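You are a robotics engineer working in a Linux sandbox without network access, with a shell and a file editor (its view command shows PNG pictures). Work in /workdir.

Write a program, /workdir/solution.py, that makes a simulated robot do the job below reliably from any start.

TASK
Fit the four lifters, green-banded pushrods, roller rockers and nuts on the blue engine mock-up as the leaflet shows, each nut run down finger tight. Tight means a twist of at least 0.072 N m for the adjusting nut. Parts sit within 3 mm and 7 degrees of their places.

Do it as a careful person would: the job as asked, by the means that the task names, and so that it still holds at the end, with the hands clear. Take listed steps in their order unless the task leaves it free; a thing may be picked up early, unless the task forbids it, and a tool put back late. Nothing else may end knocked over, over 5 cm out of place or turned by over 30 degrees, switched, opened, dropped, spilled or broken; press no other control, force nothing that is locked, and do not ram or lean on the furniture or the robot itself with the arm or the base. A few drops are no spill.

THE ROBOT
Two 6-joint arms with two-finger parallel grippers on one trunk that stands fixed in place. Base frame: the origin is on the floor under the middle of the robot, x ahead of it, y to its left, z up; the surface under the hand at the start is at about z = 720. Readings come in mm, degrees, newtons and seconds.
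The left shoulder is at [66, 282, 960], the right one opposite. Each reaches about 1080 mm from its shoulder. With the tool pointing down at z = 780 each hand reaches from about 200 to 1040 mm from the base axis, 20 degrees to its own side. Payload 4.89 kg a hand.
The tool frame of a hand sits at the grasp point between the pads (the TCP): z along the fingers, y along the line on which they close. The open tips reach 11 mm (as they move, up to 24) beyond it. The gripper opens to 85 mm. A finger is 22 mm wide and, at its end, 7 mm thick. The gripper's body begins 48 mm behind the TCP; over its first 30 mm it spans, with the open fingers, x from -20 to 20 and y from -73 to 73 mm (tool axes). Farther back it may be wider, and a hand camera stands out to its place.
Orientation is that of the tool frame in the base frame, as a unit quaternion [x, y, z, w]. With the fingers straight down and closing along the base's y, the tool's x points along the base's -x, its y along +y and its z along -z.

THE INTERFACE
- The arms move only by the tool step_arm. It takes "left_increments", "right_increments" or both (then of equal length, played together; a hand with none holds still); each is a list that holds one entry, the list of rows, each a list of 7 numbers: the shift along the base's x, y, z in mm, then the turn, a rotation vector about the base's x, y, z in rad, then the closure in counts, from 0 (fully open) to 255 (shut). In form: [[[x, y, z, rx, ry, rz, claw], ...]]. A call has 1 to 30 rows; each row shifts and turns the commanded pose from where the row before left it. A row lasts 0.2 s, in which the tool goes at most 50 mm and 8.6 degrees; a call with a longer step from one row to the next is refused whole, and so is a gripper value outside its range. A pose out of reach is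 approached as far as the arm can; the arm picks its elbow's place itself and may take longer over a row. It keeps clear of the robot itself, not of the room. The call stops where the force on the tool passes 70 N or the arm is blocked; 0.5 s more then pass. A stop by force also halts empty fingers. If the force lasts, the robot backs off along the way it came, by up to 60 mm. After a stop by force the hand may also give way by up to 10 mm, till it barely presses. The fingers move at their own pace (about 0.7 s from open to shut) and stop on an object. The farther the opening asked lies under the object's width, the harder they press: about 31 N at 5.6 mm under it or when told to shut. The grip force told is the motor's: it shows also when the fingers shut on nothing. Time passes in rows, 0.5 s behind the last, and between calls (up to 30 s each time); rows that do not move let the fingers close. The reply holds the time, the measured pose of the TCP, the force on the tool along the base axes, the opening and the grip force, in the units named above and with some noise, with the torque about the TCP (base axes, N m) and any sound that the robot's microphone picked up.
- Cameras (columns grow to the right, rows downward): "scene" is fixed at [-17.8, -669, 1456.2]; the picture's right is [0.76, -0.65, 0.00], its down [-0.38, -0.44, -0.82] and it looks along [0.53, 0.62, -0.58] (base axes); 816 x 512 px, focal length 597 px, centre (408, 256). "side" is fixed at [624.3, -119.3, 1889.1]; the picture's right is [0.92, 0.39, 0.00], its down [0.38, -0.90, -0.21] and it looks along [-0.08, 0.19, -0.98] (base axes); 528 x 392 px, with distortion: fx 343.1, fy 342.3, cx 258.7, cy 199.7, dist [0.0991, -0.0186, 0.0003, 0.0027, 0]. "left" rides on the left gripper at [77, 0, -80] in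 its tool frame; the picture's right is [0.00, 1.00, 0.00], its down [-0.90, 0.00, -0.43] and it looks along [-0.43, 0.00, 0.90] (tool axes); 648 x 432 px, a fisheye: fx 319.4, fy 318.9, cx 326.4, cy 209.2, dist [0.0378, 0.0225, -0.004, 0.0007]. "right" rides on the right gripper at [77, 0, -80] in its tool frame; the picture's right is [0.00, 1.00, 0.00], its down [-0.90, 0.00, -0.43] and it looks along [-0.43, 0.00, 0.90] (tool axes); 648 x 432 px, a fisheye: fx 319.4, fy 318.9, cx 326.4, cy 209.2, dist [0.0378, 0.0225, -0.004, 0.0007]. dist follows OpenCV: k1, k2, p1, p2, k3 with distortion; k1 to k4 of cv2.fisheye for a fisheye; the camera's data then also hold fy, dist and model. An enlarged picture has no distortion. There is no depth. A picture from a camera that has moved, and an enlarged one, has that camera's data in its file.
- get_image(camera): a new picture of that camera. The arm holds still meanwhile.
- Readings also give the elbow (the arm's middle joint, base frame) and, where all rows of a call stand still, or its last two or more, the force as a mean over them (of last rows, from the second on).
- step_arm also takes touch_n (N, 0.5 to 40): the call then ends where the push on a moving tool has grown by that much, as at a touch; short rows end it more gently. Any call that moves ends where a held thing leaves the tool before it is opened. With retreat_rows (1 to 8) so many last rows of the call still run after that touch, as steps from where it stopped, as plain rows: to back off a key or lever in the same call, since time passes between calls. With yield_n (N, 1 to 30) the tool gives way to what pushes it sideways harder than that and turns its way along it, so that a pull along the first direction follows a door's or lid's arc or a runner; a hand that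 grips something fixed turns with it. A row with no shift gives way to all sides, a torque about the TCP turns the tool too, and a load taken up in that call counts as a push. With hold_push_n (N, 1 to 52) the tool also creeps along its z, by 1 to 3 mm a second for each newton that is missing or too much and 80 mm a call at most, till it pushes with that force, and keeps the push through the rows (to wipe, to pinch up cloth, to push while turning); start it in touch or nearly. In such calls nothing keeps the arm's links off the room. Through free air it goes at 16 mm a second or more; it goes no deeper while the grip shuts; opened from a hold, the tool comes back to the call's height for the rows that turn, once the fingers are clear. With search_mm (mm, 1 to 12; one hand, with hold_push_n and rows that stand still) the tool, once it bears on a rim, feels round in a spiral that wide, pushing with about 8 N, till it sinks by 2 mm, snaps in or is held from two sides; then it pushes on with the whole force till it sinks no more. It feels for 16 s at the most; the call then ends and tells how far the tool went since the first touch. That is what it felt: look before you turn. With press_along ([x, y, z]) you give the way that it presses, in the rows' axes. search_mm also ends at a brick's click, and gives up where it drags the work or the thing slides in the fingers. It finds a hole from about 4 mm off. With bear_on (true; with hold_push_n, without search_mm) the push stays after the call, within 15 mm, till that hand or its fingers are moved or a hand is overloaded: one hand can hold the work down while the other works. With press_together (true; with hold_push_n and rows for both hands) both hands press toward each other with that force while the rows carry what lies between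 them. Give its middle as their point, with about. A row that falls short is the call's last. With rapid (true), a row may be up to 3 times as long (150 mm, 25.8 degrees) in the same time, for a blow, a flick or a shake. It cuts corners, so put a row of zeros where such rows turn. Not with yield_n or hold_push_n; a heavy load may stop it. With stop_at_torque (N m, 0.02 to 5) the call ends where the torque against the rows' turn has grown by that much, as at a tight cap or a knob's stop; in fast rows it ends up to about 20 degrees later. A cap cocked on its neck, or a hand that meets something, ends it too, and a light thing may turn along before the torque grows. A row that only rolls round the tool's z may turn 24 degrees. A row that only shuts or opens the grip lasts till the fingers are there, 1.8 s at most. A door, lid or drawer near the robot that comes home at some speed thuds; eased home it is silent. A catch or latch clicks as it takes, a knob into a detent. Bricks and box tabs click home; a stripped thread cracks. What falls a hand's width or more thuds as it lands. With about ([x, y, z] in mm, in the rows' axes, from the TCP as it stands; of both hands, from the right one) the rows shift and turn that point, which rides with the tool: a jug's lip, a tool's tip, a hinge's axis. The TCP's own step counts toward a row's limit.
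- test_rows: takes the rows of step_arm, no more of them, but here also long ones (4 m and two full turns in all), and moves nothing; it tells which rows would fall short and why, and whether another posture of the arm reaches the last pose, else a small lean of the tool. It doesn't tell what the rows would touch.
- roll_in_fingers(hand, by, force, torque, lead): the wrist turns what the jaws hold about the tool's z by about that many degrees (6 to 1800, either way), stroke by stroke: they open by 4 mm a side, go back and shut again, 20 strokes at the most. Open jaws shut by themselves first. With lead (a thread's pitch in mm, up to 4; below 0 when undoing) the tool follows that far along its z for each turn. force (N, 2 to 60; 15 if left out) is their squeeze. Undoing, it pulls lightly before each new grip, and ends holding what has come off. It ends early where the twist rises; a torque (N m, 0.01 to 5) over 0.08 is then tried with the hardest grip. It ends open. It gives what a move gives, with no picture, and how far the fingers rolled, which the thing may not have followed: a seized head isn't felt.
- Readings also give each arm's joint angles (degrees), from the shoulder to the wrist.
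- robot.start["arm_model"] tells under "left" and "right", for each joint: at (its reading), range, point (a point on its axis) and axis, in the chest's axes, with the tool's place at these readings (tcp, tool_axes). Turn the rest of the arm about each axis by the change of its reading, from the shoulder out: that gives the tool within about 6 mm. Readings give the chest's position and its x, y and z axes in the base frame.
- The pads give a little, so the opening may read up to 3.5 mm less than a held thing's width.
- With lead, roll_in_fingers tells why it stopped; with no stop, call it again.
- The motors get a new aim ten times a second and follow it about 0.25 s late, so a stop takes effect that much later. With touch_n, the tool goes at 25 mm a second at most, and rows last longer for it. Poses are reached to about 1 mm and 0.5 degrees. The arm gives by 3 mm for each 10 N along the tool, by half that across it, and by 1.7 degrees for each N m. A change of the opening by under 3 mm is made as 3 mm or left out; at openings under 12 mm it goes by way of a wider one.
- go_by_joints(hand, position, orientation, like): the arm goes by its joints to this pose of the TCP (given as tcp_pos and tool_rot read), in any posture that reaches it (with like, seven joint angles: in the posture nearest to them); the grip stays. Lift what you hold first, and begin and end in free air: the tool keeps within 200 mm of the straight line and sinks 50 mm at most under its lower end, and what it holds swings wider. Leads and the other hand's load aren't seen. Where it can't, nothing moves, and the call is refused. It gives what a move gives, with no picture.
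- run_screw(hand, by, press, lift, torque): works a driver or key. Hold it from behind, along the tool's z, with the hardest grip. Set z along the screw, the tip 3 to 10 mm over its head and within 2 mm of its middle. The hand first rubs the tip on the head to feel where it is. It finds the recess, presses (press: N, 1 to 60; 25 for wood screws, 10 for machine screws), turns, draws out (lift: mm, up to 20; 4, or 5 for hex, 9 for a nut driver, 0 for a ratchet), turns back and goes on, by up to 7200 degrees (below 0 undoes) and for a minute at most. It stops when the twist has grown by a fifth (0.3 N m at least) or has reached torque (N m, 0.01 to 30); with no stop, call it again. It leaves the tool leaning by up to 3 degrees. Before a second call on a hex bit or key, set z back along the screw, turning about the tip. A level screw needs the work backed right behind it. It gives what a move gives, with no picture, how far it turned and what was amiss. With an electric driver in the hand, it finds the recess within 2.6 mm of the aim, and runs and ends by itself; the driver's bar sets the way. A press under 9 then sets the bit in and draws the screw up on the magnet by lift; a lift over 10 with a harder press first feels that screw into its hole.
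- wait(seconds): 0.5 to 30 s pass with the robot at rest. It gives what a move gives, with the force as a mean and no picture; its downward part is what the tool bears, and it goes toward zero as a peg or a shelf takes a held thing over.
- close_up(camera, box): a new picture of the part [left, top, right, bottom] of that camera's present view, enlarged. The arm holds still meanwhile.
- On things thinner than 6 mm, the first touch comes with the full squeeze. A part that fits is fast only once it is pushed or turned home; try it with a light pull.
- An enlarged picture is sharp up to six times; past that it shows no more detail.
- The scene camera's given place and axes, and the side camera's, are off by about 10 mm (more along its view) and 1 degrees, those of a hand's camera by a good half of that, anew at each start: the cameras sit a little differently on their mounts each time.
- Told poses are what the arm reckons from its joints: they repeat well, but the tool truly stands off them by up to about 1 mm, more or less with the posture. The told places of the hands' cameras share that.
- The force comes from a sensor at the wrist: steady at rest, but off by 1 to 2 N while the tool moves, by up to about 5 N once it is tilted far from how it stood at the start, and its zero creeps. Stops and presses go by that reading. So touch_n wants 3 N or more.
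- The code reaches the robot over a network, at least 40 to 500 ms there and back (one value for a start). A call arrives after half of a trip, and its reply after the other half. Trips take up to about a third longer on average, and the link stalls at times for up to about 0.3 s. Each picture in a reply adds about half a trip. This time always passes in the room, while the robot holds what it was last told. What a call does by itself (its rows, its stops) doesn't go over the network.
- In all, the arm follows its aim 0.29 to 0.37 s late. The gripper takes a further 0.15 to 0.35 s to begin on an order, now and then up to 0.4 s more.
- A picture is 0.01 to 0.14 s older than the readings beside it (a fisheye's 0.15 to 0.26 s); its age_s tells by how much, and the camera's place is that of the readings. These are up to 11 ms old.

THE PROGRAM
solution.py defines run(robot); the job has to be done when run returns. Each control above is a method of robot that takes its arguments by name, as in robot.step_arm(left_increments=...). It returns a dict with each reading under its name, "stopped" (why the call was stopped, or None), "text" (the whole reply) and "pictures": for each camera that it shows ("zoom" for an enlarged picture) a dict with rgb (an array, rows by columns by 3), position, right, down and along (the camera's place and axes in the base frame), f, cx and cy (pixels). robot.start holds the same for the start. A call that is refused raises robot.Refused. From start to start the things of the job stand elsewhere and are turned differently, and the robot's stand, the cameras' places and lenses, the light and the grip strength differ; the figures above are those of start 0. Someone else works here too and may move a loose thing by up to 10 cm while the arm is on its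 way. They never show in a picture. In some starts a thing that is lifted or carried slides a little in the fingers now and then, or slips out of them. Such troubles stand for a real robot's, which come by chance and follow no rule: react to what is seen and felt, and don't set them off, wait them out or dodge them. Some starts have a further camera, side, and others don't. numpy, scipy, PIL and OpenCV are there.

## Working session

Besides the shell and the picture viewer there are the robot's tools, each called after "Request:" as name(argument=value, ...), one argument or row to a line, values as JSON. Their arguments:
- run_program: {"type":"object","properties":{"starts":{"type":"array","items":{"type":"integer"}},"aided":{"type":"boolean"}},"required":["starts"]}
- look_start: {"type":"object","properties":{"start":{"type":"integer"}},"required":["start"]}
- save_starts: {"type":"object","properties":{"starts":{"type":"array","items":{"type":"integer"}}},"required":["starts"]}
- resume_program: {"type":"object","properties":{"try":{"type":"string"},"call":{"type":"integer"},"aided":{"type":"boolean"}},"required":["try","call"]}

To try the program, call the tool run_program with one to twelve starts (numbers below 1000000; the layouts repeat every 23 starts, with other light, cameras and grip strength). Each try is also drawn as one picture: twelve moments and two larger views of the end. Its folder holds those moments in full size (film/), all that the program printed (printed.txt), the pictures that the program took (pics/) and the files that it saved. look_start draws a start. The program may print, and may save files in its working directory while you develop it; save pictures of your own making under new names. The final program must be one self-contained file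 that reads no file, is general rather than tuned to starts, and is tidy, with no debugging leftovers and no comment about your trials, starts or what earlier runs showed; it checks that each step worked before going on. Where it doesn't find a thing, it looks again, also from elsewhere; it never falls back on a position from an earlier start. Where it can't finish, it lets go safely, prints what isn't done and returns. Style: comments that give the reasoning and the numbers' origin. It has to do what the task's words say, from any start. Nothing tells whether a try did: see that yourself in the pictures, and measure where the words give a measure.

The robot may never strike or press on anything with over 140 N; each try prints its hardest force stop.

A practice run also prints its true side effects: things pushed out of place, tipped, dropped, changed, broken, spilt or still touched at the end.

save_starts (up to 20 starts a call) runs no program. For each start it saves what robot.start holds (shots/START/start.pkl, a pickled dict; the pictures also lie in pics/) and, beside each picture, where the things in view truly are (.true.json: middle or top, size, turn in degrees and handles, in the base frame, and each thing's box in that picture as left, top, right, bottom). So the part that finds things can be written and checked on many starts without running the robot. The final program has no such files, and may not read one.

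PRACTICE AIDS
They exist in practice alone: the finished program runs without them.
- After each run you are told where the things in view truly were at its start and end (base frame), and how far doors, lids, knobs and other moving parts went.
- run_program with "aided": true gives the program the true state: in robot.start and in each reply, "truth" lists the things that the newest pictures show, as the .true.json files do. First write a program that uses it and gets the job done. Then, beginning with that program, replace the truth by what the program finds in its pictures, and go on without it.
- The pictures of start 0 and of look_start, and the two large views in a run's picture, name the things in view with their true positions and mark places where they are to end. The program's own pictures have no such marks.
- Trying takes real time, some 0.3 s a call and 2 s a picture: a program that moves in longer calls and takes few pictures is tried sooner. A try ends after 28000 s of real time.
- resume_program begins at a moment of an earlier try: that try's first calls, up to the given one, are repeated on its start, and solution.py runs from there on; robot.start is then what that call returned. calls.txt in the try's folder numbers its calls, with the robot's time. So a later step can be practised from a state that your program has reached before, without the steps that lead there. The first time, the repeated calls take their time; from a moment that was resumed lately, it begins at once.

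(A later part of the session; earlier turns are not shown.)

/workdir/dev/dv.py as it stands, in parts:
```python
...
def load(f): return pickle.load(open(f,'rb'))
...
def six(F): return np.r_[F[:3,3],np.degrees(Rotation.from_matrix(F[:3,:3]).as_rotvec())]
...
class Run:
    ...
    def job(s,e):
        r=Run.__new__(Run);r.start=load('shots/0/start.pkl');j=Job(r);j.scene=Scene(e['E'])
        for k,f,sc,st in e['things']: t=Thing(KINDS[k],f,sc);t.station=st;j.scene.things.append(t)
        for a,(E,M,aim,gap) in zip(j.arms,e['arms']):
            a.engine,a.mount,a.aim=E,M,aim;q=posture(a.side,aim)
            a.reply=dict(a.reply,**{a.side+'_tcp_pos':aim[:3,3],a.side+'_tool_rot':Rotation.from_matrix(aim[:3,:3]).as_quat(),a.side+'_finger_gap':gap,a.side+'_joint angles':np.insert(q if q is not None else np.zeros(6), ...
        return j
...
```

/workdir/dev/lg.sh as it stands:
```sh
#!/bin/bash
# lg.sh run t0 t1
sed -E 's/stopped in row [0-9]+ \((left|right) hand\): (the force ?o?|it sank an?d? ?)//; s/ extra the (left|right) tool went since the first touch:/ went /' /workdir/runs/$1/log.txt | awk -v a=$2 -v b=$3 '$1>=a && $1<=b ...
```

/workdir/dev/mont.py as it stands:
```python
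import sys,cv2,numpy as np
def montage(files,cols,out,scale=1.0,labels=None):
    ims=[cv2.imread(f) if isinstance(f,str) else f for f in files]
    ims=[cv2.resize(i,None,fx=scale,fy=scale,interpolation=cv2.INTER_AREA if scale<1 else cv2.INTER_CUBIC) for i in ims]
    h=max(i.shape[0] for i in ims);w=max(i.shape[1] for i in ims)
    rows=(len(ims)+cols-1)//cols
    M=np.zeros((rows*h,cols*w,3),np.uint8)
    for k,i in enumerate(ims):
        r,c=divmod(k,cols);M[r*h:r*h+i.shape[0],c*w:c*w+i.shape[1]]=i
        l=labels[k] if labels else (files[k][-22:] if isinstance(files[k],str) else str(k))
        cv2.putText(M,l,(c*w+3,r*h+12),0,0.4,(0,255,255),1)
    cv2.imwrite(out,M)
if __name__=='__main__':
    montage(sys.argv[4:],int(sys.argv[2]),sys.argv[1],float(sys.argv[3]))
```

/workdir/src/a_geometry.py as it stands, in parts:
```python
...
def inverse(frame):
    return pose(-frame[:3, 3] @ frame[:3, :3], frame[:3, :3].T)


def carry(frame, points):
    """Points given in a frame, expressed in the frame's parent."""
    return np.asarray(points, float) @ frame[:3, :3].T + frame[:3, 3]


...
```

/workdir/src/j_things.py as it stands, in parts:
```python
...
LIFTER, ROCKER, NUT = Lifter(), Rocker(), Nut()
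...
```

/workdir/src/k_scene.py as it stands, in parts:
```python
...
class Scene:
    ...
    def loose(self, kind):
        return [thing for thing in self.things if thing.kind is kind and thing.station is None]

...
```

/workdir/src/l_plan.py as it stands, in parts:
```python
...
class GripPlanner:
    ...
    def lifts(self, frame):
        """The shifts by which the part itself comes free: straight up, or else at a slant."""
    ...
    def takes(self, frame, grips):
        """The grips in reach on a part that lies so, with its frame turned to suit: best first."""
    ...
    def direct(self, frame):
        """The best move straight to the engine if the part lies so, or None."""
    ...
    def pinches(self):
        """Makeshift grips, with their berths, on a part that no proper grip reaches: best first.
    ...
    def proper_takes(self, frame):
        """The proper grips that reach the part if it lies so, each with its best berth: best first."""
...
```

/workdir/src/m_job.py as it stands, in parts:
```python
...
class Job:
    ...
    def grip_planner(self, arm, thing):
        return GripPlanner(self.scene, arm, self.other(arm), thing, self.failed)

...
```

```bash
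cd /workdir && dev/lg.sh 033_start117 417 1110 260; cat tmp/v2.py; ls runs/033_start117 | head; ls runs/033_start117/pics | wc -l
```

```text
417 p86 TROUBLE a lifter is no longer where it was seen
499 p117 stock 21 pus79 peg52 pum77 pus90 red87 pus82 pus82 pus79 red78 roc78 roc74 roc71 roc66 nut83 nut81 lif77 nut75 nut75 lif74 lif73 lif47(-143,122,38)
546 p120 measure lifter True 3 0.93 -139,128,11 [err -0.9,0.6,-0.6 tilt 89/90]
546 p121 choose right None 388cpu
618 p124 measure lifter True 3 0.82 154,193,25 [err -0.4,-0.6,-0.7 tilt 0/0]
618 p125 choose left lifter st None cost 6.7 w 22 gaps 35 35 grip -6,0,36,0,165,0 lean 15>15 433cpu
664 p127 took gap 22.0 sc 0.80 trim 0.1,0.6,0.5 dev 0.7,-0.4,-0.2
677 p127  stop l 4  short 0.9,-0.6,4.7 at 207,392,61 F -0,-1,1
683 p127 set down lifter 211,390,27
706 p130 measure lifter True 3 0.85 210,391,25 [err -0.9,-0.2,-0.8 tilt 0/0]
706 p131 choose left lifter st 76.0 cost 6.8 w 22 gaps 35 35 grip 12,0,32,-0,-142,-0 lean 38>38 446cpu
737 p133 took gap 21.6 sc 0.97 trim 0.3,0.7,0.0 dev 0.1,0.0,-0.4
760 p134 in_hand 0.76 slid -0.2,-0.0,-0.1 0.1 [err -0.2,-0.0,9.8 tilt 0/1]
770 p134  stop l 4  short 0.9,0.5,9.0 at -64,76,114 F -1,-2,0
790 p134  went [-2.1, 0.1, -0.6]
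811 p137 seat lifter 76.0 3 0.0 0.74 0.5,0.5,1.3,-0.3,-0.5,45.0
841 p140 measure lifter True 3 0.85 145,251,26 [err -0.6,-0.6,-0.4 tilt 0/0]
841 p141 choose left lifter st 34.0 cost 8.4 w 22 gaps 35 35 grip 12,0,32,-0,-142,-0 lean 38>38 478cpu
887 p143 took gap 22.0 sc 0.98 trim 0.3,-0.1,-0.0 dev 0.7,0.4,-0.1
918 p144 in_hand 0.99 slid -0.5,-0.5,-0.2 0.3 [err -0.4,0.3,-0.5 tilt 0/1]
925 p144  stop l 4 n short -0.2,-0.4,24.9 at -64,30,129 F -1,-1,-0
961 p147 seat lifter 34.0 3 0.0 0.78 0.7,0.1,0.9,0.1,-0.8,0.0
974 p150 measure lifter True 3 0.85 -139,128,11 [err -0.5,-0.1,-0.9 tilt 90/90]
974 p151 choose left None 501cpu
1036 p156 measure lifter True 5 0.89 -139,128,11 [err -1.0,0.7,-0.7 tilt 90/90]
1036 p157 choose right None 518cpu
1089 p162 measure lifter True 5 0.84 -138,128,11 [err -0.3,-0.2,-1.3 tilt 89/90]
1105 p166 measure lifter True 3 0.85 -139,127,11 [err -0.4,-0.6,-0.9 tilt 91/90]
1105 p167 choose left None 536cpu
exec(open('dev/dv.py').read())
for d in sorted(glob.glob('runs/02[689]_*')):
    if not os.path.exists(d+'/ev.pkl'): continue
    try: D=load(d+'/ev.pkl')
    except Exception: continue
    st=[e for e in D['ev'] if e['tag']=='stock']
    if not st: continue
    n=int(d.split('start')[1])%23
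    fs=glob.glob(f'shots/{n}/pics/*.true.json')+glob.glob(f'shots/{n}/*.true.json')
    T=[]
    for f in fs:
        j=json.load(open(f)); j=j if isinstance(j,list) else j.get('things',j)
        T+=j
    seen=[];out=[]
    for e in D['ev']:
        for t in e['truth']:
            c=np.array(t.get('centre',[0,0,0]))
            if not any(u['name']==t['name'] and norm(np.array(u.get('centre',[0,0,0]))-c)<8 for u in T+seen):
                seen.append(t);q=carry(inverse(e['E']),c)
                if not(abs(q[1])<90 and -70<q[0]<20 and q[2]>60): out.append(f"p{e['pics']} {e['tag'][:4]} {t['name'].split()[-1]} {q.round().astype(int)}")
    print(d[5:],len(T),'; '.join(out))
calls.txt
ev.pkl
film
film.png
log.txt
pics
printed.txt
solution.py
682
```

```bash
cd /workdir && grep -h "stop.*the held th" runs/*/log.txt | sed -E 's/stopped in //; s/\((left|right) hand\): the held th//' | cut -c1-120 | head -70; dev/lg.sh 033_start250 560 760 260
```

```text
2762 p264  extra the right tool went since the first touch:[-13.5, -3.5, -2.6] row 5 (right hand):the held thing left th
2762 p264  stop r  row 5  short -13.7,-3.9,-10.8 at -30,-95,306 F -2,-1,2
400 p66  extra row 12 (left hand):the held thing left the tool; the commanded pose is now the measured one
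400 p66  stop l 15 row 12  short 1.8,-1.3,-0.9 at -2,337,104 F 1,0,-0
3737 p374  stop r  row 5  short 130.8,200.1,32.7 at 11,-170,103 F 1,-3,1
3737 p374 TROUBLE the right arm stopped on its way: row 5 ing left the tool; the commanded pose is now the measured one
965 p119  stop l  row 5 i short 29.3,25.7,160.6 at -148,-311,228 F 1,0,0
965 p119 TROUBLE the left arm stopped on its way: row 5 ing left the tool; the commanded pose is now the measured one
3483 p394 TROUBLE the right arm stopped on its way: row 13 ing left the tool; the commanded pose is now the measured one
3018 p297  stop l 15 row 1 i short -0.4,-0.5,-0.4 at -89,371,36 F -0,-0,1
3018 p297 TROUBLE the left hand a narrow place: stopped in row 1 ing left the tool; the commanded pose is now the measur
3320 p346  stop r 12 row 3  short -0.3,-0.5,0.2 at -120,-368,49 F -0,-2,0
3320 p346 TROUBLE the right hand a narrow place: stopped in row 3 ing left the tool; the commanded pose is now the measu
4373 p469  stop r 12 row 3  short -0.8,-0.4,0.1 at -122,-370,49 F -1,-2,0
4373 p469 TROUBLE the right hand a narrow place: stopped in row 3 ing left the tool; the commanded pose is now the measu
4957 p542  stop r 12 row 3  short -0.2,0.1,-5.7 at -118,-368,47 F -0,-2,-1
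4957 p542 TROUBLE the right hand a narrow place: stopped in row 3 ing left the tool; the commanded pose is now the measu
5968 p659  stop r  row 1  short -0.5,-0.6,0.3 at -121,-370,34 F -1,-2,-1
6258 p689  stop r  row 1  short -0.9,0.5,-0.7 at -121,-369,33 F -1,-2,-1
7390 p803 TROUBLE the right arm stopped on its way: row 16 ing left the tool; the commanded pose is now the measured one
2580 p253  stop r  row 1  short 1.4,0.0,-3.3 at 150,-183,39 F -2,-1,0
591 p140  stop r 15 row 7  short -0.8,-0.3,-19.7 at -77,353,85 F 1,2,-2
591 p140 TROUBLE the right hand a narrow place: stopped in row 7 ing left the tool; the commanded pose is now the measur
254 p49  stop l 15 row 12  short -0.2,-0.0,0.4 at -150,298,105 F 1,0,0
254 p49 TROUBLE the left hand a narrow place: stopped in row 12 ing left the tool; the commanded pose is now the measure
655 p79  stop l  row 13  short 248.2,199.8,257.2 at 159,145,420 F -1,-0,1
655 p79 TROUBLE the left arm stopped on its way: row 13 ing left the tool; the commanded pose is now the measured one
522 p69  stop l 15 row 8 i short -0.6,-0.2,-16.2 at 179,212,87 F -1,1,2
522 p69 TROUBLE the left hand a narrow place: stopped in row 8 ing left the tool; the commanded pose is now the measured
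3413 p359  stop l 15 row 8 i short 0.8,0.2,-18.8 at -74,-258,66 F -0,2,-0
3413 p359 TROUBLE the left hand a narrow place: stopped in row 8 ing left the tool; the commanded pose is now the measur
1791 p216  stop r  row 7  short 163.7,-436.1,-165.5 at 154,-359,154 F -1,-1,1
1791 p216 TROUBLE the right arm stopped on its way: row 7 ing left the tool; the commanded pose is now the measured one
4257 p472  stop l 12 row 10  short -0.5,-4.8,-21.0 at -131,-61,81 F 0,-2,2
4257 p472 TROUBLE the left hand a narrow place: stopped in row 10 ing left the tool; the commanded pose is now the measu
622 p79  stop r 12 row 9  short -0.6,0.8,0.8 at 163,108,142 F 1,0,-1
622 p79 TROUBLE the right hand a narrow place: stopped in row 9 ing left the tool; the commanded pose is now the measure
581 p76 measure lifter True 3 0.87 161,103,25 [err 0.8,0.8,-0.1 tilt 1/0]
581 p77 choose right lifter st None cost 8.2 w 22 gaps 35 35 grip 6,0,36,-0,-165,-0 lean 15>15 247cpu
619 p79 took gap 22.0 sc 0.91 trim 0.2,-0.1,0.0 dev -0.1,0.2,0.2
622 p79  stop r 12 stopped in row 9 (right hand): the held th short -0.6,0.8,0.8 at 163,108,142 F 1,0,-1
622 p79 TROUBLE the right hand stopped in a narrow place: stopped in row 9 (right hand): the held thing left the tool; the commanded pose is now the measured one
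648 p82 seat lifter -34.0 3 0.0 0.77 -0.1,-0.1,-0.1,0.8,-0.1,30.0
715 p110 stock 21 pus80 peg47(-6,-238,10) pum77 red91 red89 pus89 pus89 pus86 pus83 roc81 roc78 roc71 roc65 nut82 nut80 nut77 nut75 lif65
757 p113 measure lifter True 3 0.86 269,75,11 [err 0.7,0.5,-0.0 tilt 91/90]
757 p114 choose right None 345cpu
```

```bash
cd /workdir && cat dev/dv.py | head -80; cat > tmp/w1.py <<'EOF'
exec(open('dev/dv.py').read())
D=load('runs/033_start117/ev.pkl')
last=None
for e in D['ev']:
    L=sorted(tuple(carry(inverse(e['E']),np.array(t['centre'])).round().astype(int).tolist()) for t in e['truth'] if 'lifter' in t['name'] and 'centre' in t)
    if L!=last: print(e['pics'],e['tag'],L); last=L
    if e['pics']>160: break
EOF
python -W ignore tmp/w1.py; dev/lg.sh 033_start117 0 217 260
```

```text
import glob,pickle,sys,time,os,json
sys.path.insert(0,'/workdir/dev')
for _f in sorted(glob.glob('/workdir/src/*.py')): exec(compile(open(_f).read(),_f,'exec'))
from mont import montage
np.set_printoptions(precision=2,suppress=True,linewidth=170)
def load(f): return pickle.load(open(f,'rb'))
M0=pose((-6.21,0.52,11.98),spin(np.radians([-0.03,-0.98,0.1])))
def canvas(v,k=1,g=.7):
    return cv2.resize((255*(v.rgb[:,:,::-1]/255.)**g).astype(np.uint8),None,fx=k,fy=k,interpolation=cv2.INTER_CUBIC)
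def line(im,v,a,b,col,k=1):
    P=np.linspace(a,b,30);P=P[(P-v.eye)@v.frame[:3,2]>30]
    if len(P)>1: cv2.polylines(im,[np.int32(np.clip((v.project(P)+.5)*k-.5,-9000,9000)*16)],False,col,1,cv2.LINE_AA,4)
def draw(im,v,solids,k=1,col=(0,255,0)):
    for s in solids:
        c=s.corners()
        E=[(i,(i+1)%16) for i in range(16)]+[(16+i,16+(i+1)%16) for i in range(16)]+[(i,i+16) for i in range(0,16,4)] if s.is_round else [(i,i^b) for i in range(8) for b in(1,2,4) if i<i^b]
        for i,j in E: line(im,v,c[i],c[j],col,k)
    return im
def ray(v,u,w):
    if v.model=='fisheye':
        K=np.array([[v.focal[0],0,v.centre[0]],[0,v.focal[1],v.centre[1]],[0,0,1]])
        d=unit(np.r_[cv2.fisheye.undistortPoints(np.array([[[u,w]]],float),K,np.array(v.dist))[0,0],1])
    else: d=v.sights([u,w])
    return v.eye,v.frame[:3,:3]@d
def tri(rays):
    A=sum(np.eye(3)-np.outer(d,d) for o,d in rays); b=sum((np.eye(3)-np.outer(d,d))@o for o,d in rays)
    P=np.linalg.solve(A,b); return P,np.array([np.linalg.norm(np.cross(P-o,d)) for o,d in rays])
def plane(v,F,axes,ra,rb,c,res=.5,step=20,g=.7):
    a=np.arange(ra[0],ra[1],res);b=np.arange(rb[0],rb[1],res)
    P=np.zeros((len(b),len(a),3));P[...,axes[0]]=a[None];P[...,axes[1]]=b[:,None];P[...,3-sum(axes)]=c
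    im=cv2.remap(canvas(v,1,g),v.project(carry(F,P)).astype(np.float32),None,cv2.INTER_CUBIC)
    if step:
        o=im.copy()
        for t in np.arange(np.ceil(ra[0]/step)*step,ra[1],step): u=int(round((t-ra[0])/res));cv2.line(o,(u,0),(u,9999),(0,255,0));cv2.putText(im,'%g'%t,(u-8,24),0,.35,(0,255,255));cv2.putText(o,'%g'%t,(u-8,24),0,.35,(0,255,255))
        for t in np.arange(np.ceil(rb[0]/step)*step,rb[1],step): u=int(round((t-rb[0])/res));cv2.line(o,(0,u),(9999,u),(0,255,0));cv2.putText(im,'%g'%t,(0,u),0,.35,(0,255,255));cv2.putText(o,'%g'%t,(0,u),0,.35,(0,255,255))
        im=cv2.addWeighted(im,.75,o,.25,0)
    return im
def mkview(d):
    v=View.__new__(View);v.__dict__.update(d);v.fingers=[Solid(**f) for f in d['fingers']];v.cache={};return v
def data(n):
    f=sorted(glob.glob(f'runs/*_start{n}/data.pkl'))[0];D=load(f)
    D['views']=[(t,s,mkview(v),p) for t,s,v,p in D['views']]
    if os.path.exists(f'tmp/cal{n}.pkl'): D.update(load(f'tmp/cal{n}.pkl'))
    for t,s,v,p in D['views']: v.frame=v.told@D['mounts'][s]
    return D
def sel(D,tags=('survey','engine'),side=None): return [v for t,s,v,p in D['views'] if t in tags and side in(None,s)]
DBG=[];NS=[1,2,3,4,5,6,7,8,9,10,12,13,15,17,18,20]
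def overlay(im,v,shape,F,k=1,blockers=()):
    off,ac,d,m,sh=shape.compare(v,F[None],blockers)
    for p,dd in zip(v.project(F[:3,3]+off[0][sh[0]]),d[0][sh[0]]):
        cv2.circle(im,tuple(np.int32(((p+.5)*k-.5)*16)),16,(0,255,0) if dd<.6 else (0,0,255),-1,cv2.LINE_AA,4)
    return im
def six(F): return np.r_[F[:3,3],np.degrees(Rotation.from_matrix(F[:3,:3]).as_rotvec())]
def bundle(make,p,groups,tols=(1.2,.8,.6,.5,.4,.4),stiff=.3):
    """groups: [views, frame, blockers-fn]; refines parameters p (dict) and the frames."""
    keys=list(p)
    for tol in tols:
        S=make(p);dS=[make(p|{k:p[k]+.01}) for k in keys]
        dP=np.stack([(s.points-S.points)/.01 for s in dS],-1);dR=np.concatenate([(s.radii-S.radii)/.01 for s in dS],-1)
        A=np.eye(len(keys))*stiff*len(groups);b=np.zeros(len(keys));back=[];sc=[]
        for g in groups:
            V,F,B=g;L=[];J=[];W=[];M=[]
            for v in V:
                off,ac,d,m,sh=[a[0] for a in S.compare(v,F[None],B(F))]
                L.append(np.c_[ac,np.cross(off,ac)][sh]);J.append((np.einsum('ni,nik->nk',ac@F[:3,:3],dP)+dR)[sh]);W.append(np.exp(-(d[sh]/tol)**2/2));M.append(m[sh])
            L,J,W,M=map(np.concatenate,(L,J,W,M));sc.append(W.mean())
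            H=np.linalg.inv(L.T@(L*W[:,None])+np.eye(6)*1e-2);C=L.T@(J*W[:,None]);r=L.T@(W*M)
            A+=J.T@(J*W[:,None])-C.T@H@C;b+=J.T@(W*M)-C.T@H@r;back.append((H,C,r))
        x=np.linalg.solve(A,b);p={k:p[k]+dx for k,dx in zip(keys,x)}
        for g,(H,C,r) in zip(groups,back):
            s=H@(r-C@x);g[1]=pose(g[1][:3,3]+s[:3],spin(s[3:])@g[1][:3,:3])
        print(tol,np.mean(sc).round(3),end=' ')
    print({k:round(float(v),2) for k,v in p.items()});return p

View.scale=lambda self,p:self.focal[0]/max((p-self.eye)@self.frame[:3,2],1.)
def sdata(n):
    fs=sorted(glob.glob(f'runs/*_start{n}/survey.pkl'))
    if not fs:
        D=data(n);D['E']=D['T'];return D
    D=load(fs[-1]);D['views']=[(t,s,mkview(v),p) for t,s,v,p in D['views']];return D
43 stock [(-155, 292, 26), (-138, 128, 12), (146, 252, 26), (155, 194, 26)]
80 stock [(-138, 128, 12), (17, 422, -708), (146, 252, 26), (155, 194, 26)]
130 measure [(-138, 128, 12), (17, 422, -708), (146, 252, 26), (211, 391, 26)]
134 in_hand [(-138, 128, 12), (-53, 76, 107), (17, 422, -708), (146, 252, 26)]
137 seat [(-138, 128, 12), (-52, 76, 72), (17, 422, -708), (146, 252, 26)]
144 in_hand [(-138, 128, 12), (-53, 33, 118), (-52, 76, 72), (17, 422, -708)]
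147 seat [(-138, 128, 12), (-52, 34, 72), (-52, 76, 72), (17, 422, -708)]
74 p12 engine 517.11,19.79,719.14,0.00,0.00,0.03 517.01,20.67,718.91,0.00,0.00,-0.06
163 p43 stock 21 pus78 peg53 pum78 pus89 red86 pus81 pus80 red79 pus78 roc79 roc71 roc71 roc67 lif83 nut81 nut81 nut78 nut77 lif75 lif74 lif72
217 p46 measure lifter True 3 0.88 -156,291,25 [err -0.5,-0.6,-1.0 tilt 0/0]
217 p47 choose left lifter st 76.0 cost 6.5 w 22 gaps 35 35 grip -10,0,34,0,150,0 lean 30>30 112cpu
```

View /workdir/runs/033_start117/film.png

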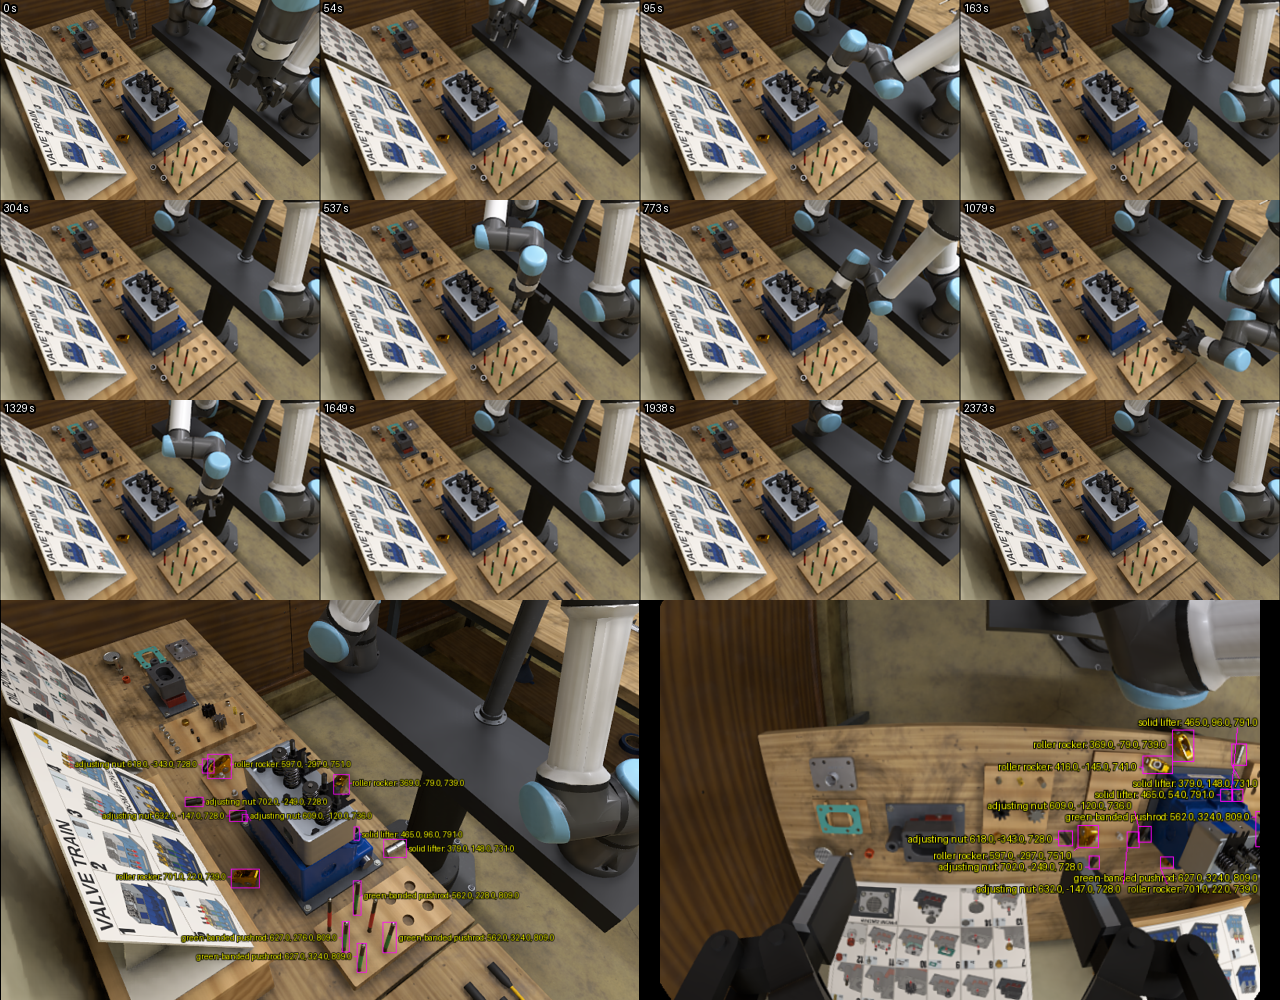

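```bash
cd /workdir && sed -n 80,200p dev/dv.py; cat tmp/u11.py tmp/u14.py
```

```text
    D=load(fs[-1]);D['views']=[(t,s,mkview(v),p) for t,s,v,p in D['views']];return D
KN={'solid lifter':LIFTER,'green-banded pushrod':GREEN_ROD,'roller rocker':ROCKER,'adjusting nut':NUT}
def report(sc,truth):
    o=[];used=set()
    for name,K in KN.items():
        s=K.name[:3]+':'
        for t in truth:
            if t['name']==name:
                c=[th for th in sc.things if th.kind is K and norm(th.middle-t['centre'])<15]
                if c:
                    used.add(id(c[0]));tl=angle(c[0].frame[:3,2],Z);dt=abs(tl-t['tilt'])
                    if K is GREEN_ROD: dt=min(dt,abs(180-tl-t['tilt']))
                    s+=f" {c[0].score*100:.0f}/{norm(c[0].middle-t['centre']):.0f}"+(f"!{dt:.0f}" if dt>12 else '')
                else: s+=f" MISS{carry(inverse(sc.engine),t['centre']).round().astype(int).tolist()}t{t['tilt']:.0f}".replace(', ',',')
        o.append(s)
    for th in sc.things:
        if id(th) not in used:
            if isinstance(th.kind,Board) or th.kind is RED_ROD: o.append(f"{th.kind.name[:2]}{th.score*100:.0f}")
            else: o.append(f"FALSE-{th.kind.name[:3]}{th.score*100:.0f}{carry(inverse(sc.engine),th.middle).round().astype(int).tolist()}".replace(', ',','))
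    return ' '.join(o)
KINDS={k.name:k for k in(LIFTER,GREEN_ROD,RED_ROD,ROCKER,NUT,STAND,PEG_BOARD,PUMP_TRAY)}
class Run:
    def __init__(s,name):
        s.dir=glob.glob(f'runs/{name}')[0];D=load(s.dir+'/ev.pkl');s.ev,s.vs=D['ev'],D['views']
        s.files=sorted(glob.glob(s.dir+'/pics/*zoom.png'),key=lambda f:int(os.path.basename(f).split('_')[0]))
    def view(s,i):
        v=View.__new__(View);v.__dict__.update(s.vs[i]);t,g=v.fingers;v.fingers=placed(t,hand_solids(g)[:10]);v.cache={};v.tool=t
        v.rgb=np.ascontiguousarray(cv2.imread(s.dir+f'/v{i}.jpg' if os.path.exists(s.dir+f'/v{i}.jpg') else s.files[i])[:,:,::-1]);return v
    def at(s,tag,p): return [e for e in s.ev if e['tag']==tag and e['pics']==p][0]
    def views(s,e): return [s.view(i) for i in range(e['pics']-e.get('n',1),e['pics'])]
    def job(s,e):
        r=Run.__new__(Run);r.start=load('shots/0/start.pkl');j=Job(r);j.scene=Scene(e['E'])
        for k,f,sc,st in e['things']: t=Thing(KINDS[k],f,sc);t.station=st;j.scene.things.append(t)
        for a,(E,M,aim,gap) in zip(j.arms,e['arms']):
            a.engine,a.mount,a.aim=E,M,aim;q=posture(a.side,aim)
            a.reply=dict(a.reply,**{a.side+'_tcp_pos':aim[:3,3],a.side+'_tool_rot':Rotation.from_matrix(aim[:3,:3]).as_quat(),a.side+'_finger_gap':gap,a.side+'_joint angles':np.insert(q if q is not None else np.zeros(6),2,0)})
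        return j
def crop(im,v,P,half,k=2,size=400):
    u,w=np.int32(v.project(P)*k);r=int(v.scale(P)*k*half);im=cv2.copyMakeBorder(im,900,900,900,900,0);return cv2.resize(im[900+w-r:900+w+r,900+u-r:900+u+r],(size,size),interpolation=cv2.INTER_AREA)
def rawviews(name,a=0,b=10**9,M=M0):
    out=[]
    for f in sorted(glob.glob(f'runs/{name}/pics/*zoom.json'),key=lambda f:int(os.path.basename(f).split('_')[0])):
        n=int(os.path.basename(f).split('_')[0])
        if a<=n<=b:
            v=View(dict(json.load(open(f)),rgb=cv2.imread(f[:-4]+'png')[:,:,::-1]),M);v.n=n;out.append(v)
    return out
def rawrun(name,E,b=10**9):
    """calibrated views of a run without the hook"""
    V=rawviews(name,0,b,np.eye(4))
    for v in V:
        v.tool=v.told@inverse(HAND_CAMERA);v.fingers=placed(v.tool,hand_solids(85)[:10])
    f=f'tmp/rawcal_{name}.pkl'
    if not os.path.exists(f):
        C=[]
        for g in (V[:6],V[6:12]):
            S=[(v,engine_in(v,E)) for v in g];C.append(calibrate([s for s in S if s[1] is not None]))
        pickle.dump(C,open(f,'wb'))
    C=load(f);first='left' if E[1,3]>0 else 'right'
    for v in V:
        side='left' if carry(inverse(E),v.eye)[1]>0 else 'right';v.frame=v.told@C[side!=first][0];v.cache={}
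    return V,between(C[0][1],C[1][1],.5)
exec(open('dev/dv.py').read())
A=load('tmp/truths.pkl')
def truthframe(t):
    K=KN[t['name']]
    if K is ROCKER:
        R=turn(Z,t['yaw']+180)@(turn(Y,t['tilt']) if abs(t['tilt']-85)>20 else turn(X,t['tilt']))
        return pose(t['centre'])@R@shift(*-K.middle)
    return pose(t['centre'])@turn(Z,t['yaw'])@turn(Y,t['tilt'])
def tjob(n):
    E,T=A[n];have=os.path.exists(f'tmp/stock{n}.pkl');E0,T0=load(f'tmp/stock{n if have else 0}.pkl')
    M=np.eye(4) if have else E@inverse(E0);E=M@E0;E[2,3]=720
    r=Run.__new__(Run);r.start=load('shots/0/start.pkl');j=Job(r);sc=j.scene=Scene(E);old=[Thing(KINDS[k],M@f,s) for k,f,s in T0]
    for a in j.arms:a.engine=E
    keep=[t for t in old if isinstance(t.kind,Board) or t.kind is RED_ROD]
    for t in keep:
        if isinstance(t.kind,Board): t.frame[2,3]=720
    if not have:
        g=[t for t in T if 'green' in t['name']];P=np.array([t['centre'] for t in g]);F=turn(Z,g[0]['yaw']+90)
        F[:3,3]=P.mean(0)-carry(F,[(35,48,0),(35,-48,0),(100,48,0),(100,0,0)]).mean(0)-[2.5,0,0];F[2,3]=720
        keep=[t for t in keep if t.kind in(PEG_BOARD,PUMP_TRAY)]+[Thing(STAND,F)]+[Thing(RED_ROD,F@shift(x,y,93)) for x,y in((35,0),(100,-48))]
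    for t in T:
        c=[h for h in old if have and h.kind is KN[t['name']] and norm(h.middle-t['centre'])<12]
        keep.append(Thing(c[0].kind,shift(*(t['centre']-c[0].middle))@c[0].frame) if c else Thing(KN[t['name']],truthframe(t)))
    sc.things=keep;return j
if __name__=='__main__':
  for n in map(int,sys.argv[1:]):
    j=tjob(n);sc=j.scene;o=''
    for K in STEPS:
        j.examine=lambda *a:0;idle=0
        while sc.loose(K):
            a,t=j.easiest(sc.loose(K));p=carry(inverse(sc.engine),t.middle).round().astype(int).tolist();idle+=1
            if idle>6: o+=f'X{p}'.replace(' ','');sc.things.remove(t);idle=0;continue
            for k in range(4):
                m=j.plan(a,t)
                if not m: o+="-";break
                if m.station is not None: o+='D ' if m.cost<18 else 'd ';t.station=m.station;sc.revise(t,0);idle=0;j.setbacks.clear();break
                o+=f'P{p}{m.take.cost:.1f}'.replace(' ','') if m.grip.slack>9 else 'R'
                if m.thing is not t: o+='!'
                m.thing.frame=m.put.frames[0];a,_=j.easiest([t]);p=''
        o+='| '
    print(n,o,flush=True)
__name__='x';exec(open('tmp/u11.py').read())
POSES={'rb':(ROCKER,turn(Y,205)),'rs':(ROCKER,turn(X,90)),'rS':(ROCKER,turn(X,-90)),'rt':(ROCKER,turn(Y,-33)),'rn':(ROCKER,turn(Y,45)),'lu':(LIFTER,turn(Y,180)),'ll':(LIFTER,turn(Y,90)),'nu':(NUT,turn(Y,180)),'ns':(NUT,np.eye(4)),'nl':(NUT,turn(Y,90)),'pl':(GREEN_ROD,turn(Y,90))}
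def trial(seed,key,at=None):
    rng=np.random.default_rng(seed);n=seed%23;K,Rm=POSES[key];j=tjob(n);sc=j.scene;t=sc.loose(K)[0]
    for k in STEPS[:STEPS.index(K)+1]:
        for x,y in zip([x for x in sc.loose(k) if x is not t],STATIONS): x.station=y;sc.revise(x,k.run)
    room=Room(sc.solids([t]))
    while 1:
        p=at or (rng.uniform(-150,240),rng.uniform(-400,400));F=sc.engine@shift(*p)@turn(Z,rng.uniform(0,360))@Rm
        h=-carry(F,skin(K).points)[:,2].min()+720;ok=[z for z in (0,8,10,30) if room.clearance(skin(K),shift(z=h+z+.6)@F)>0 and room.distances(carry(shift(z=h+z)@F,K.middle[None])*[1,1,0]+[0,0,720+z-1]).min()<0]
        if ok: t.frame=shift(z=h+ok[0])@F;break
    o=f'{seed} {key} {carry(inverse(sc.engine),t.middle).round().astype(int).tolist()} ';j.examine=lambda *a:0;t0=time.time()
    for r in range(6):
        a,_=j.easiest([t])
        for k in range(4):
            m=j.plan(a,t)
            if not m: o+='-';break
            if m.station is not None: return o+f'D{m.cost:.0f} {time.time()-t0:.0f}s'
            o+='P' if m.grip.slack>9 else 'R'
            F=m.put.frames[0]
            if m.thing is not t: o+='!'
            elif K is ROCKER and m.grip.slack<9 and abs(F[2,1])<.5 and F[2,2]>-.3:
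                pitch=np.degrees(np.arctan2(-F[2,0],F[2,2]));o+=f'({pitch:.0f})';q=45 if pitch>0 else -33
                F=F@turn(Y,q-pitch);F[2,3]+=m.put.frames[0][2,3]-carry(m.put.frames[0],skin(K).points)[:,2].min()*0-F[2,3]+carry(m.put.frames[0],skin(K).points)[:,2].min()-carry(F,skin(K).points)[:,2].min()
            m.thing.frame=F;a,_=j.easiest([t])
        if len(o)>45: break
    return o+f' XXX {time.time()-t0:.0f}s'
if sys.argv[1]=='k':
    for seed in range(int(sys.argv[2]),int(sys.argv[3])):
        keys=sys.argv[4:] or list(POSES);print(trial(seed,keys[seed%len(keys)]),flush=True)
```

```bash
cd /workdir && cat src/k_scene.py
```

```text
# ----------------------------------------------------------------- what is known of the bench

class Thing:
    """A board or a part, where it was last seen. A fitted part also has its station."""

    def __init__(self, kind, frame, score=1.0, station=None):
        self.kind, self.frame, self.score, self.station = kind, frame, score, station
        self.is_tight = False

    @property
    def middle(self):
        return carry(self.frame, self.kind.middle)

    @property
    def solids(self):
        return placed(self.frame, self.kind.solids)


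@functools.cache
def skin(kind):
    return Cloud([(solid.surface(4), 0) for solid in kind.solids])


class Scene:
    """The engine and the things around it."""

    FLOORS = (0, 9, 19, 30)  # the bench, the base plate or peg board, the tray and the stand
    # Where parts are looked for (x, y, floors): round the engine, and on it.
    AROUND, UPON = ((-200, 330), (-560, 560), FLOORS), ((-90, 110), (-130, 130), (66, 76, 224, 236, 262))
    # The least scores of a part in the survey, from close by, and among the fixtures' clips and plugs.
    LIKELY, SURE, CERTAIN = 0.36, 0.55, 0.65

    def __init__(self, engine):
        self.engine, self.things = engine, []
        self.mirages = []  # things that a closer look did not bear out
        self.doubted = []  # where things seemed to be gone; if the survey finds them there, they stay

    def solids(self, but=()):
        """All that an arm has to keep clear of."""
        solids = [*ENGINE, *FIXTURES, BENCH]
        # Till a board is found, all of its span is avoided up to the top of what stands on it.
        solids += [box((-150, 220), np.add(board.ys, (30, -30)), (0, top))
                   for board, top in ((STAND, 185), (PUMP_TRAY, 60)) if not self.loose(board)]
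        return (placed(self.engine, solids) + TRUNK
                + [solid for thing in self.things if thing not in but for solid in thing.solids])

    def screens(self, but=()):
        """What hides things, a little shrunk so as not to hide what rests on it."""
        solids = placed(self.engine, [*ENGINE, *FIXTURES[1:5]])
        solids += [solid for thing in self.things if thing not in but for solid in thing.solids]
        return [solid.grown(-0.5) for solid in solids]

    def loose(self, kind):
        return [thing for thing in self.things if thing.kind is kind and thing.station is None]

    def fitted(self, kind):
        return [thing for thing in self.things if thing.kind is kind and thing.station is not None]

    def lacking(self, kind):
        return len(STATIONS) - sum(thing.is_tight or kind is not NUT for thing in self.fitted(kind))

    def progress(self):
        return sum(1 + thing.is_tight for kind in STEPS for thing in self.fitted(kind))

    def neighbour(self, thing):
        """The nearest loose part that may be moved, if it is within the hand's half width; or None."""
        others = [(norm((other.middle - thing.middle)[:2]), other)
                  for kind in STEPS for other in self.loose(kind) if other is not thing]
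        return min([(80, None), *others], key=lambda pair: pair[0])[1]

    def is_complete(self):
        """Whether all is accounted for: sixteen parts, two red-banded rods and three boards."""
        return len(self.things) >= 21

    def at(self, kind, station):
        """The part that is fitted at a station, or else one as it would sit there."""
        return next((thing for thing in self.fitted(kind) if thing.station == station),
                    Thing(kind, self.engine @ shift(y=station) @ kind.seat, station=station))

    def open_stations(self, kind):
        return [y for y in STATIONS if self.at(kind, y) not in self.things]

    def supports(self, but=()):
        """What a part may rest on. The fixtures are left out: their plugs and bolts look like nuts."""
        return Room(placed(self.engine, [*ENGINE, BENCH])
                    + [solid for thing in self.things if thing not in but for solid in thing.solids])

    def footing(self, thing, room):
        """How far a part would have to sink to rest on something; below 0 if it is sunk in."""
        drops = np.arange(-8, 12, 0.5)
        free = [room.clearance(skin(thing.kind), shift(z=-drop) @ thing.frame, 2) > -0.5 for drop in drops]
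        return drops[np.flatnonzero(free)[-1]] - 0.25 if any(free) else -np.inf

    def candidates(self, kind, search, groups, but=()):
        """A thing for each group of guesses that leads to a likely fit in a possible place."""
        room, clutter, found = self.supports(but), Room(placed(self.engine, FIXTURES)), []
        for frames in groups:
            middle = carry(frames[0], kind.middle)
            if any(norm(thing.middle - middle) < 6 and thing.score > 0.6 for thing in found):
                continue
            marks = carry(frames[0], kind.shape.points[::6])
            views = [view for view in search.views if len(view.shows(marks, search.screens)) > len(marks) / 3]
            if not any(norm(view.eye - views[0].eye) > 20 for view in views):  # depth takes two eyes
                continue
            frame, _ = kind.fit(views, frames, search.screens)
            thing = Thing(kind, frame, kind.shape.score(views, frame, search.screens, 1.0))
            least = self.LIKELY if clutter.distances(thing.middle[None]).min() > 3 else self.CERTAIN
            if thing.score > least and kind.is_tinted(views, frame, search.screens):
                # A real part neither floats nor is sunk into something, but for the survey's error.
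                if -6 < room.clearance(skin(kind), frame) < 10 or abs(self.footing(thing, room)) < 8:
                    found.append(thing)
        return found

    def admit(self, things):
        """Takes in the likeliest of the things, as many as are missing, and none within another.

        The more often a closer look has found nothing at a place, the higher a score it takes there.
        """
        for thing in sorted(things, key=lambda thing: -thing.score):
            parts = [t for t in self.things if isinstance(t.kind, Part)]
            room = Room(TRUNK + [solid for part in parts for solid in part.solids])
            letdowns = sum(m.kind is thing.kind and norm(m.middle - thing.middle) < 12 for m in self.mirages)
            if (sum(part.kind is thing.kind for part in parts) < 4
                    and (not letdowns or thing.score > 0.5 + 0.1 * letdowns)
                    and room.distances(thing.middle[None]).min() > 1.5
                    and room.clearance(skin(thing.kind), thing.frame) > -6):
                self.things.append(thing)

    def take_stock(self, views):
        """Finds all loose things anew. Those known by colour come first, and then hide others."""
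        self.things = [t for t in self.things if t.station is not None or isinstance(t.kind, Board)]
        for board in (STAND, PEG_BOARD, PUMP_TRAY):
            frame, score = board.locate(views, self.engine, self.screens(self.things))
            if score > 0.25:
                self.things = [t for t in self.things if t.kind is not board] + [Thing(board, frame, score)]

        def search(patch):
            return Search(views, self.screens(), self.engine, *patch)

        holes = [stand.frame @ shift(*hole) for stand in self.loose(STAND) for hole in ROD_HOLES]
        self.admit([rod for kind in (GREEN_ROD, RED_ROD) for rod in
                    self.candidates(kind, search(self.AROUND), map(kind.in_stand, holes), self.loose(STAND))])
        # A quick round takes what is plain to see. A part that is propped up or half hidden ranks
        # lower among the guesses, so a second round tries four times as many. The engine comes last.
        rounds = [(self.SURE, self.AROUND), (self.LIKELY, (*self.AROUND, 4)), (self.LIKELY, self.UPON)]
        for (least, patch), kinds in itertools.product(rounds, ([GREEN_ROD], [ROCKER], [LIFTER, NUT])):
            self.admit([thing for kind in kinds if len(self.loose(kind)) < len(self.open_stations(kind))
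                        for thing in self.candidates(kind, search(patch), kind.guesses(search(patch)))
                        if thing.score > least])

    def holders(self, thing):
        """The thing itself, and the stand if the thing is in one of its holes."""
        return [thing] + [stand for stand in self.loose(STAND) if abs(thing.frame[2, 2]) > 0.98
                          and Room(stand.solids).clearance(skin(thing.kind), thing.frame) < -8]

    def measure(self, thing, views):
        """Finds a part again in close pictures, wherever near it may be; tells whether it did."""
        x, y, z = carry(inverse(self.engine), thing.middle)
        floors = self.FLOORS if z < 60 else z - np.array([8, 16, 25])
        search = Search(views, self.screens([thing]), self.engine, (x - 70, x + 70), (y - 70, y + 70), floors)
        groups = [[thing.frame], *thing.kind.guesses(search)]
        found = [other for other in self.candidates(thing.kind, search, groups, self.holders(thing))
                 if other.score > self.SURE]
        if found:
            best = max(found, key=lambda other: other.score - norm(other.middle - thing.middle) / 300)
            thing.frame, thing.score = best.frame, best.score
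            drop = self.footing(thing, self.supports([thing]))
            if abs(drop) < 4 and thing.kind is not ROCKER:  # the rocker's solids are too coarse for this
                thing.frame = shift(z=-drop) @ thing.frame
        return bool(found)

    def moved_thing(self, view):
        """A loose thing that the picture ought to show well, and does not; or None."""
        for thing in self.things:
            if thing.station is None and all(norm(thing.middle - place) > 6 for place in self.doubted):
                _, _, distance, _, shown = thing.kind.shape.compare(view, thing.frame[None], self.screens([thing]))
                is_sharp = norm(thing.middle - view.eye) < min(450, view.focal[0])  # a pixel a mm
                play = 7 if isinstance(thing.kind, Rod) else 2.5  # rods sway in their holes
                if is_sharp and shown.mean() > 0.33 and np.mean(distance[shown] < play) < 0.4:
                    self.doubted.append(thing.middle)
                    return thing
        return None

    def depth_in_seat(self, thing, views, engine):
        """How far a part is screwed down (0 but for nuts), if the pictures show it at its station.

        Otherwise None. The limits are the task's, widened by what the pictures may be off.
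        """
        kind = thing.kind
        seat = engine @ shift(y=thing.station) @ kind.seat
        guesses = [shift(z=-depth) @ seat @ about for depth in np.arange(0, kind.run + 1, 3.5)
                   for about in kind.turns[:4]]
        # A rocker's outline tells its roll poorly, and the stud leaves it none.
        frame, score = kind.shape.fit(views, guesses, self.screens([thing]), 3, (1, 1, 1, kind is not ROCKER, 1, 1))
        miss = (frame - seat)[:3, 3]
        depth = np.clip(-miss[2], 0, kind.run)
        lean = turned(frame, seat) if kind is ROCKER else angle(frame[:3, 2], seat[:3, 2])
        is_there = score > (0.3 if kind is ROCKER else 0.47)  # rockers in a row blur each other's outlines
        return depth if is_there and norm(miss + depth * Z) < 4.5 and lean < 7.5 else None

    def revise(self, thing, depth):
        """Notes what was seen at a station."""
        self.things = [other for other in self.things if other is not thing] + [thing] * (depth is not None)
        if depth is not None:
            thing.frame = self.engine @ shift(y=thing.station, z=-depth) @ thing.kind.seat
            thing.is_tight = thing.is_tight and depth > thing.kind.run - 2.5
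```

```bash
cd /workdir && ls -d runs/*_start2 runs/*_start48 runs/*_start232 2>/dev/null; cat > tmp/w2.py <<'EOF'
exec(open('dev/dv.py').read())
R=Run('033_start117');e=[e for e in R.ev if e['tag']=='measure' and e['pics']==150][0];j=R.job(e);sc=j.scene
for t in sc.things: print(t.kind.name,carry(inverse(sc.engine),t.middle).round(),(inverse(sc.engine)@t.frame)[:3,2].round(2) if t.kind is LIFTER else '', six(inverse(sc.engine)@t.frame)[5].round() if isinstance(t.kind,Board) else '')
t=[t for t in sc.loose(LIFTER) if carry(inverse(sc.engine),t.middle)[0]<-100]
print(len(t));t=t[0]
for a in j.arms:
    p=j.grip_planner(a,t);print(a.side,len(p.lifts(t.frame)),len(p.takes(t.frame,t.kind.grips)),p.direct(t.frame) is not None,len(p.proper_takes(t.frame)),[round(x[1].cost,1) for x in p.pinches()])
EOF
python -W ignore tmp/w2.py
```

```text
runs/014_start2
runs/015_start2
runs/020_start2
runs/021_start2
pushrod stand [  7. 254.  30.]  0.0
peg board [   7. -254.   10.]  -0.0
pump tray [  42. -495.   18.]  -0.0
pushrod [ 44. 303.  89.]  
red-banded pushrod [110. 207.  93.]  
pushrod [109. 256.  89.]  
pushrod [110. 303.  89.]  
pushrod [ 45. 207.  89.]  
red-banded pushrod [ 45. 255.  93.]  
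rocker [  80. -317.   31.]  
rocker [183.   2.  23.]  
rocker [-149.  -99.   20.]  
rocker [-101. -165.   22.]  
nut [ 185. -269.    8.]  
nut [ 100. -362.    8.]  
nut [ 114. -166.    8.]  
nut [  92. -139.   16.]  
lifter [-139.  128.   13.] [-1.    0.06  0.  ] 
lifter [-139.  128.   11.] [-1.    0.07  0.01] 
lifter [-53.  76.  71.] [0. 0. 1.] 
lifter [-53.  34.  71.] [0. 0. 1.] 
2
left 0 1015 False 0 []
right 0 1382 False 0 []
```

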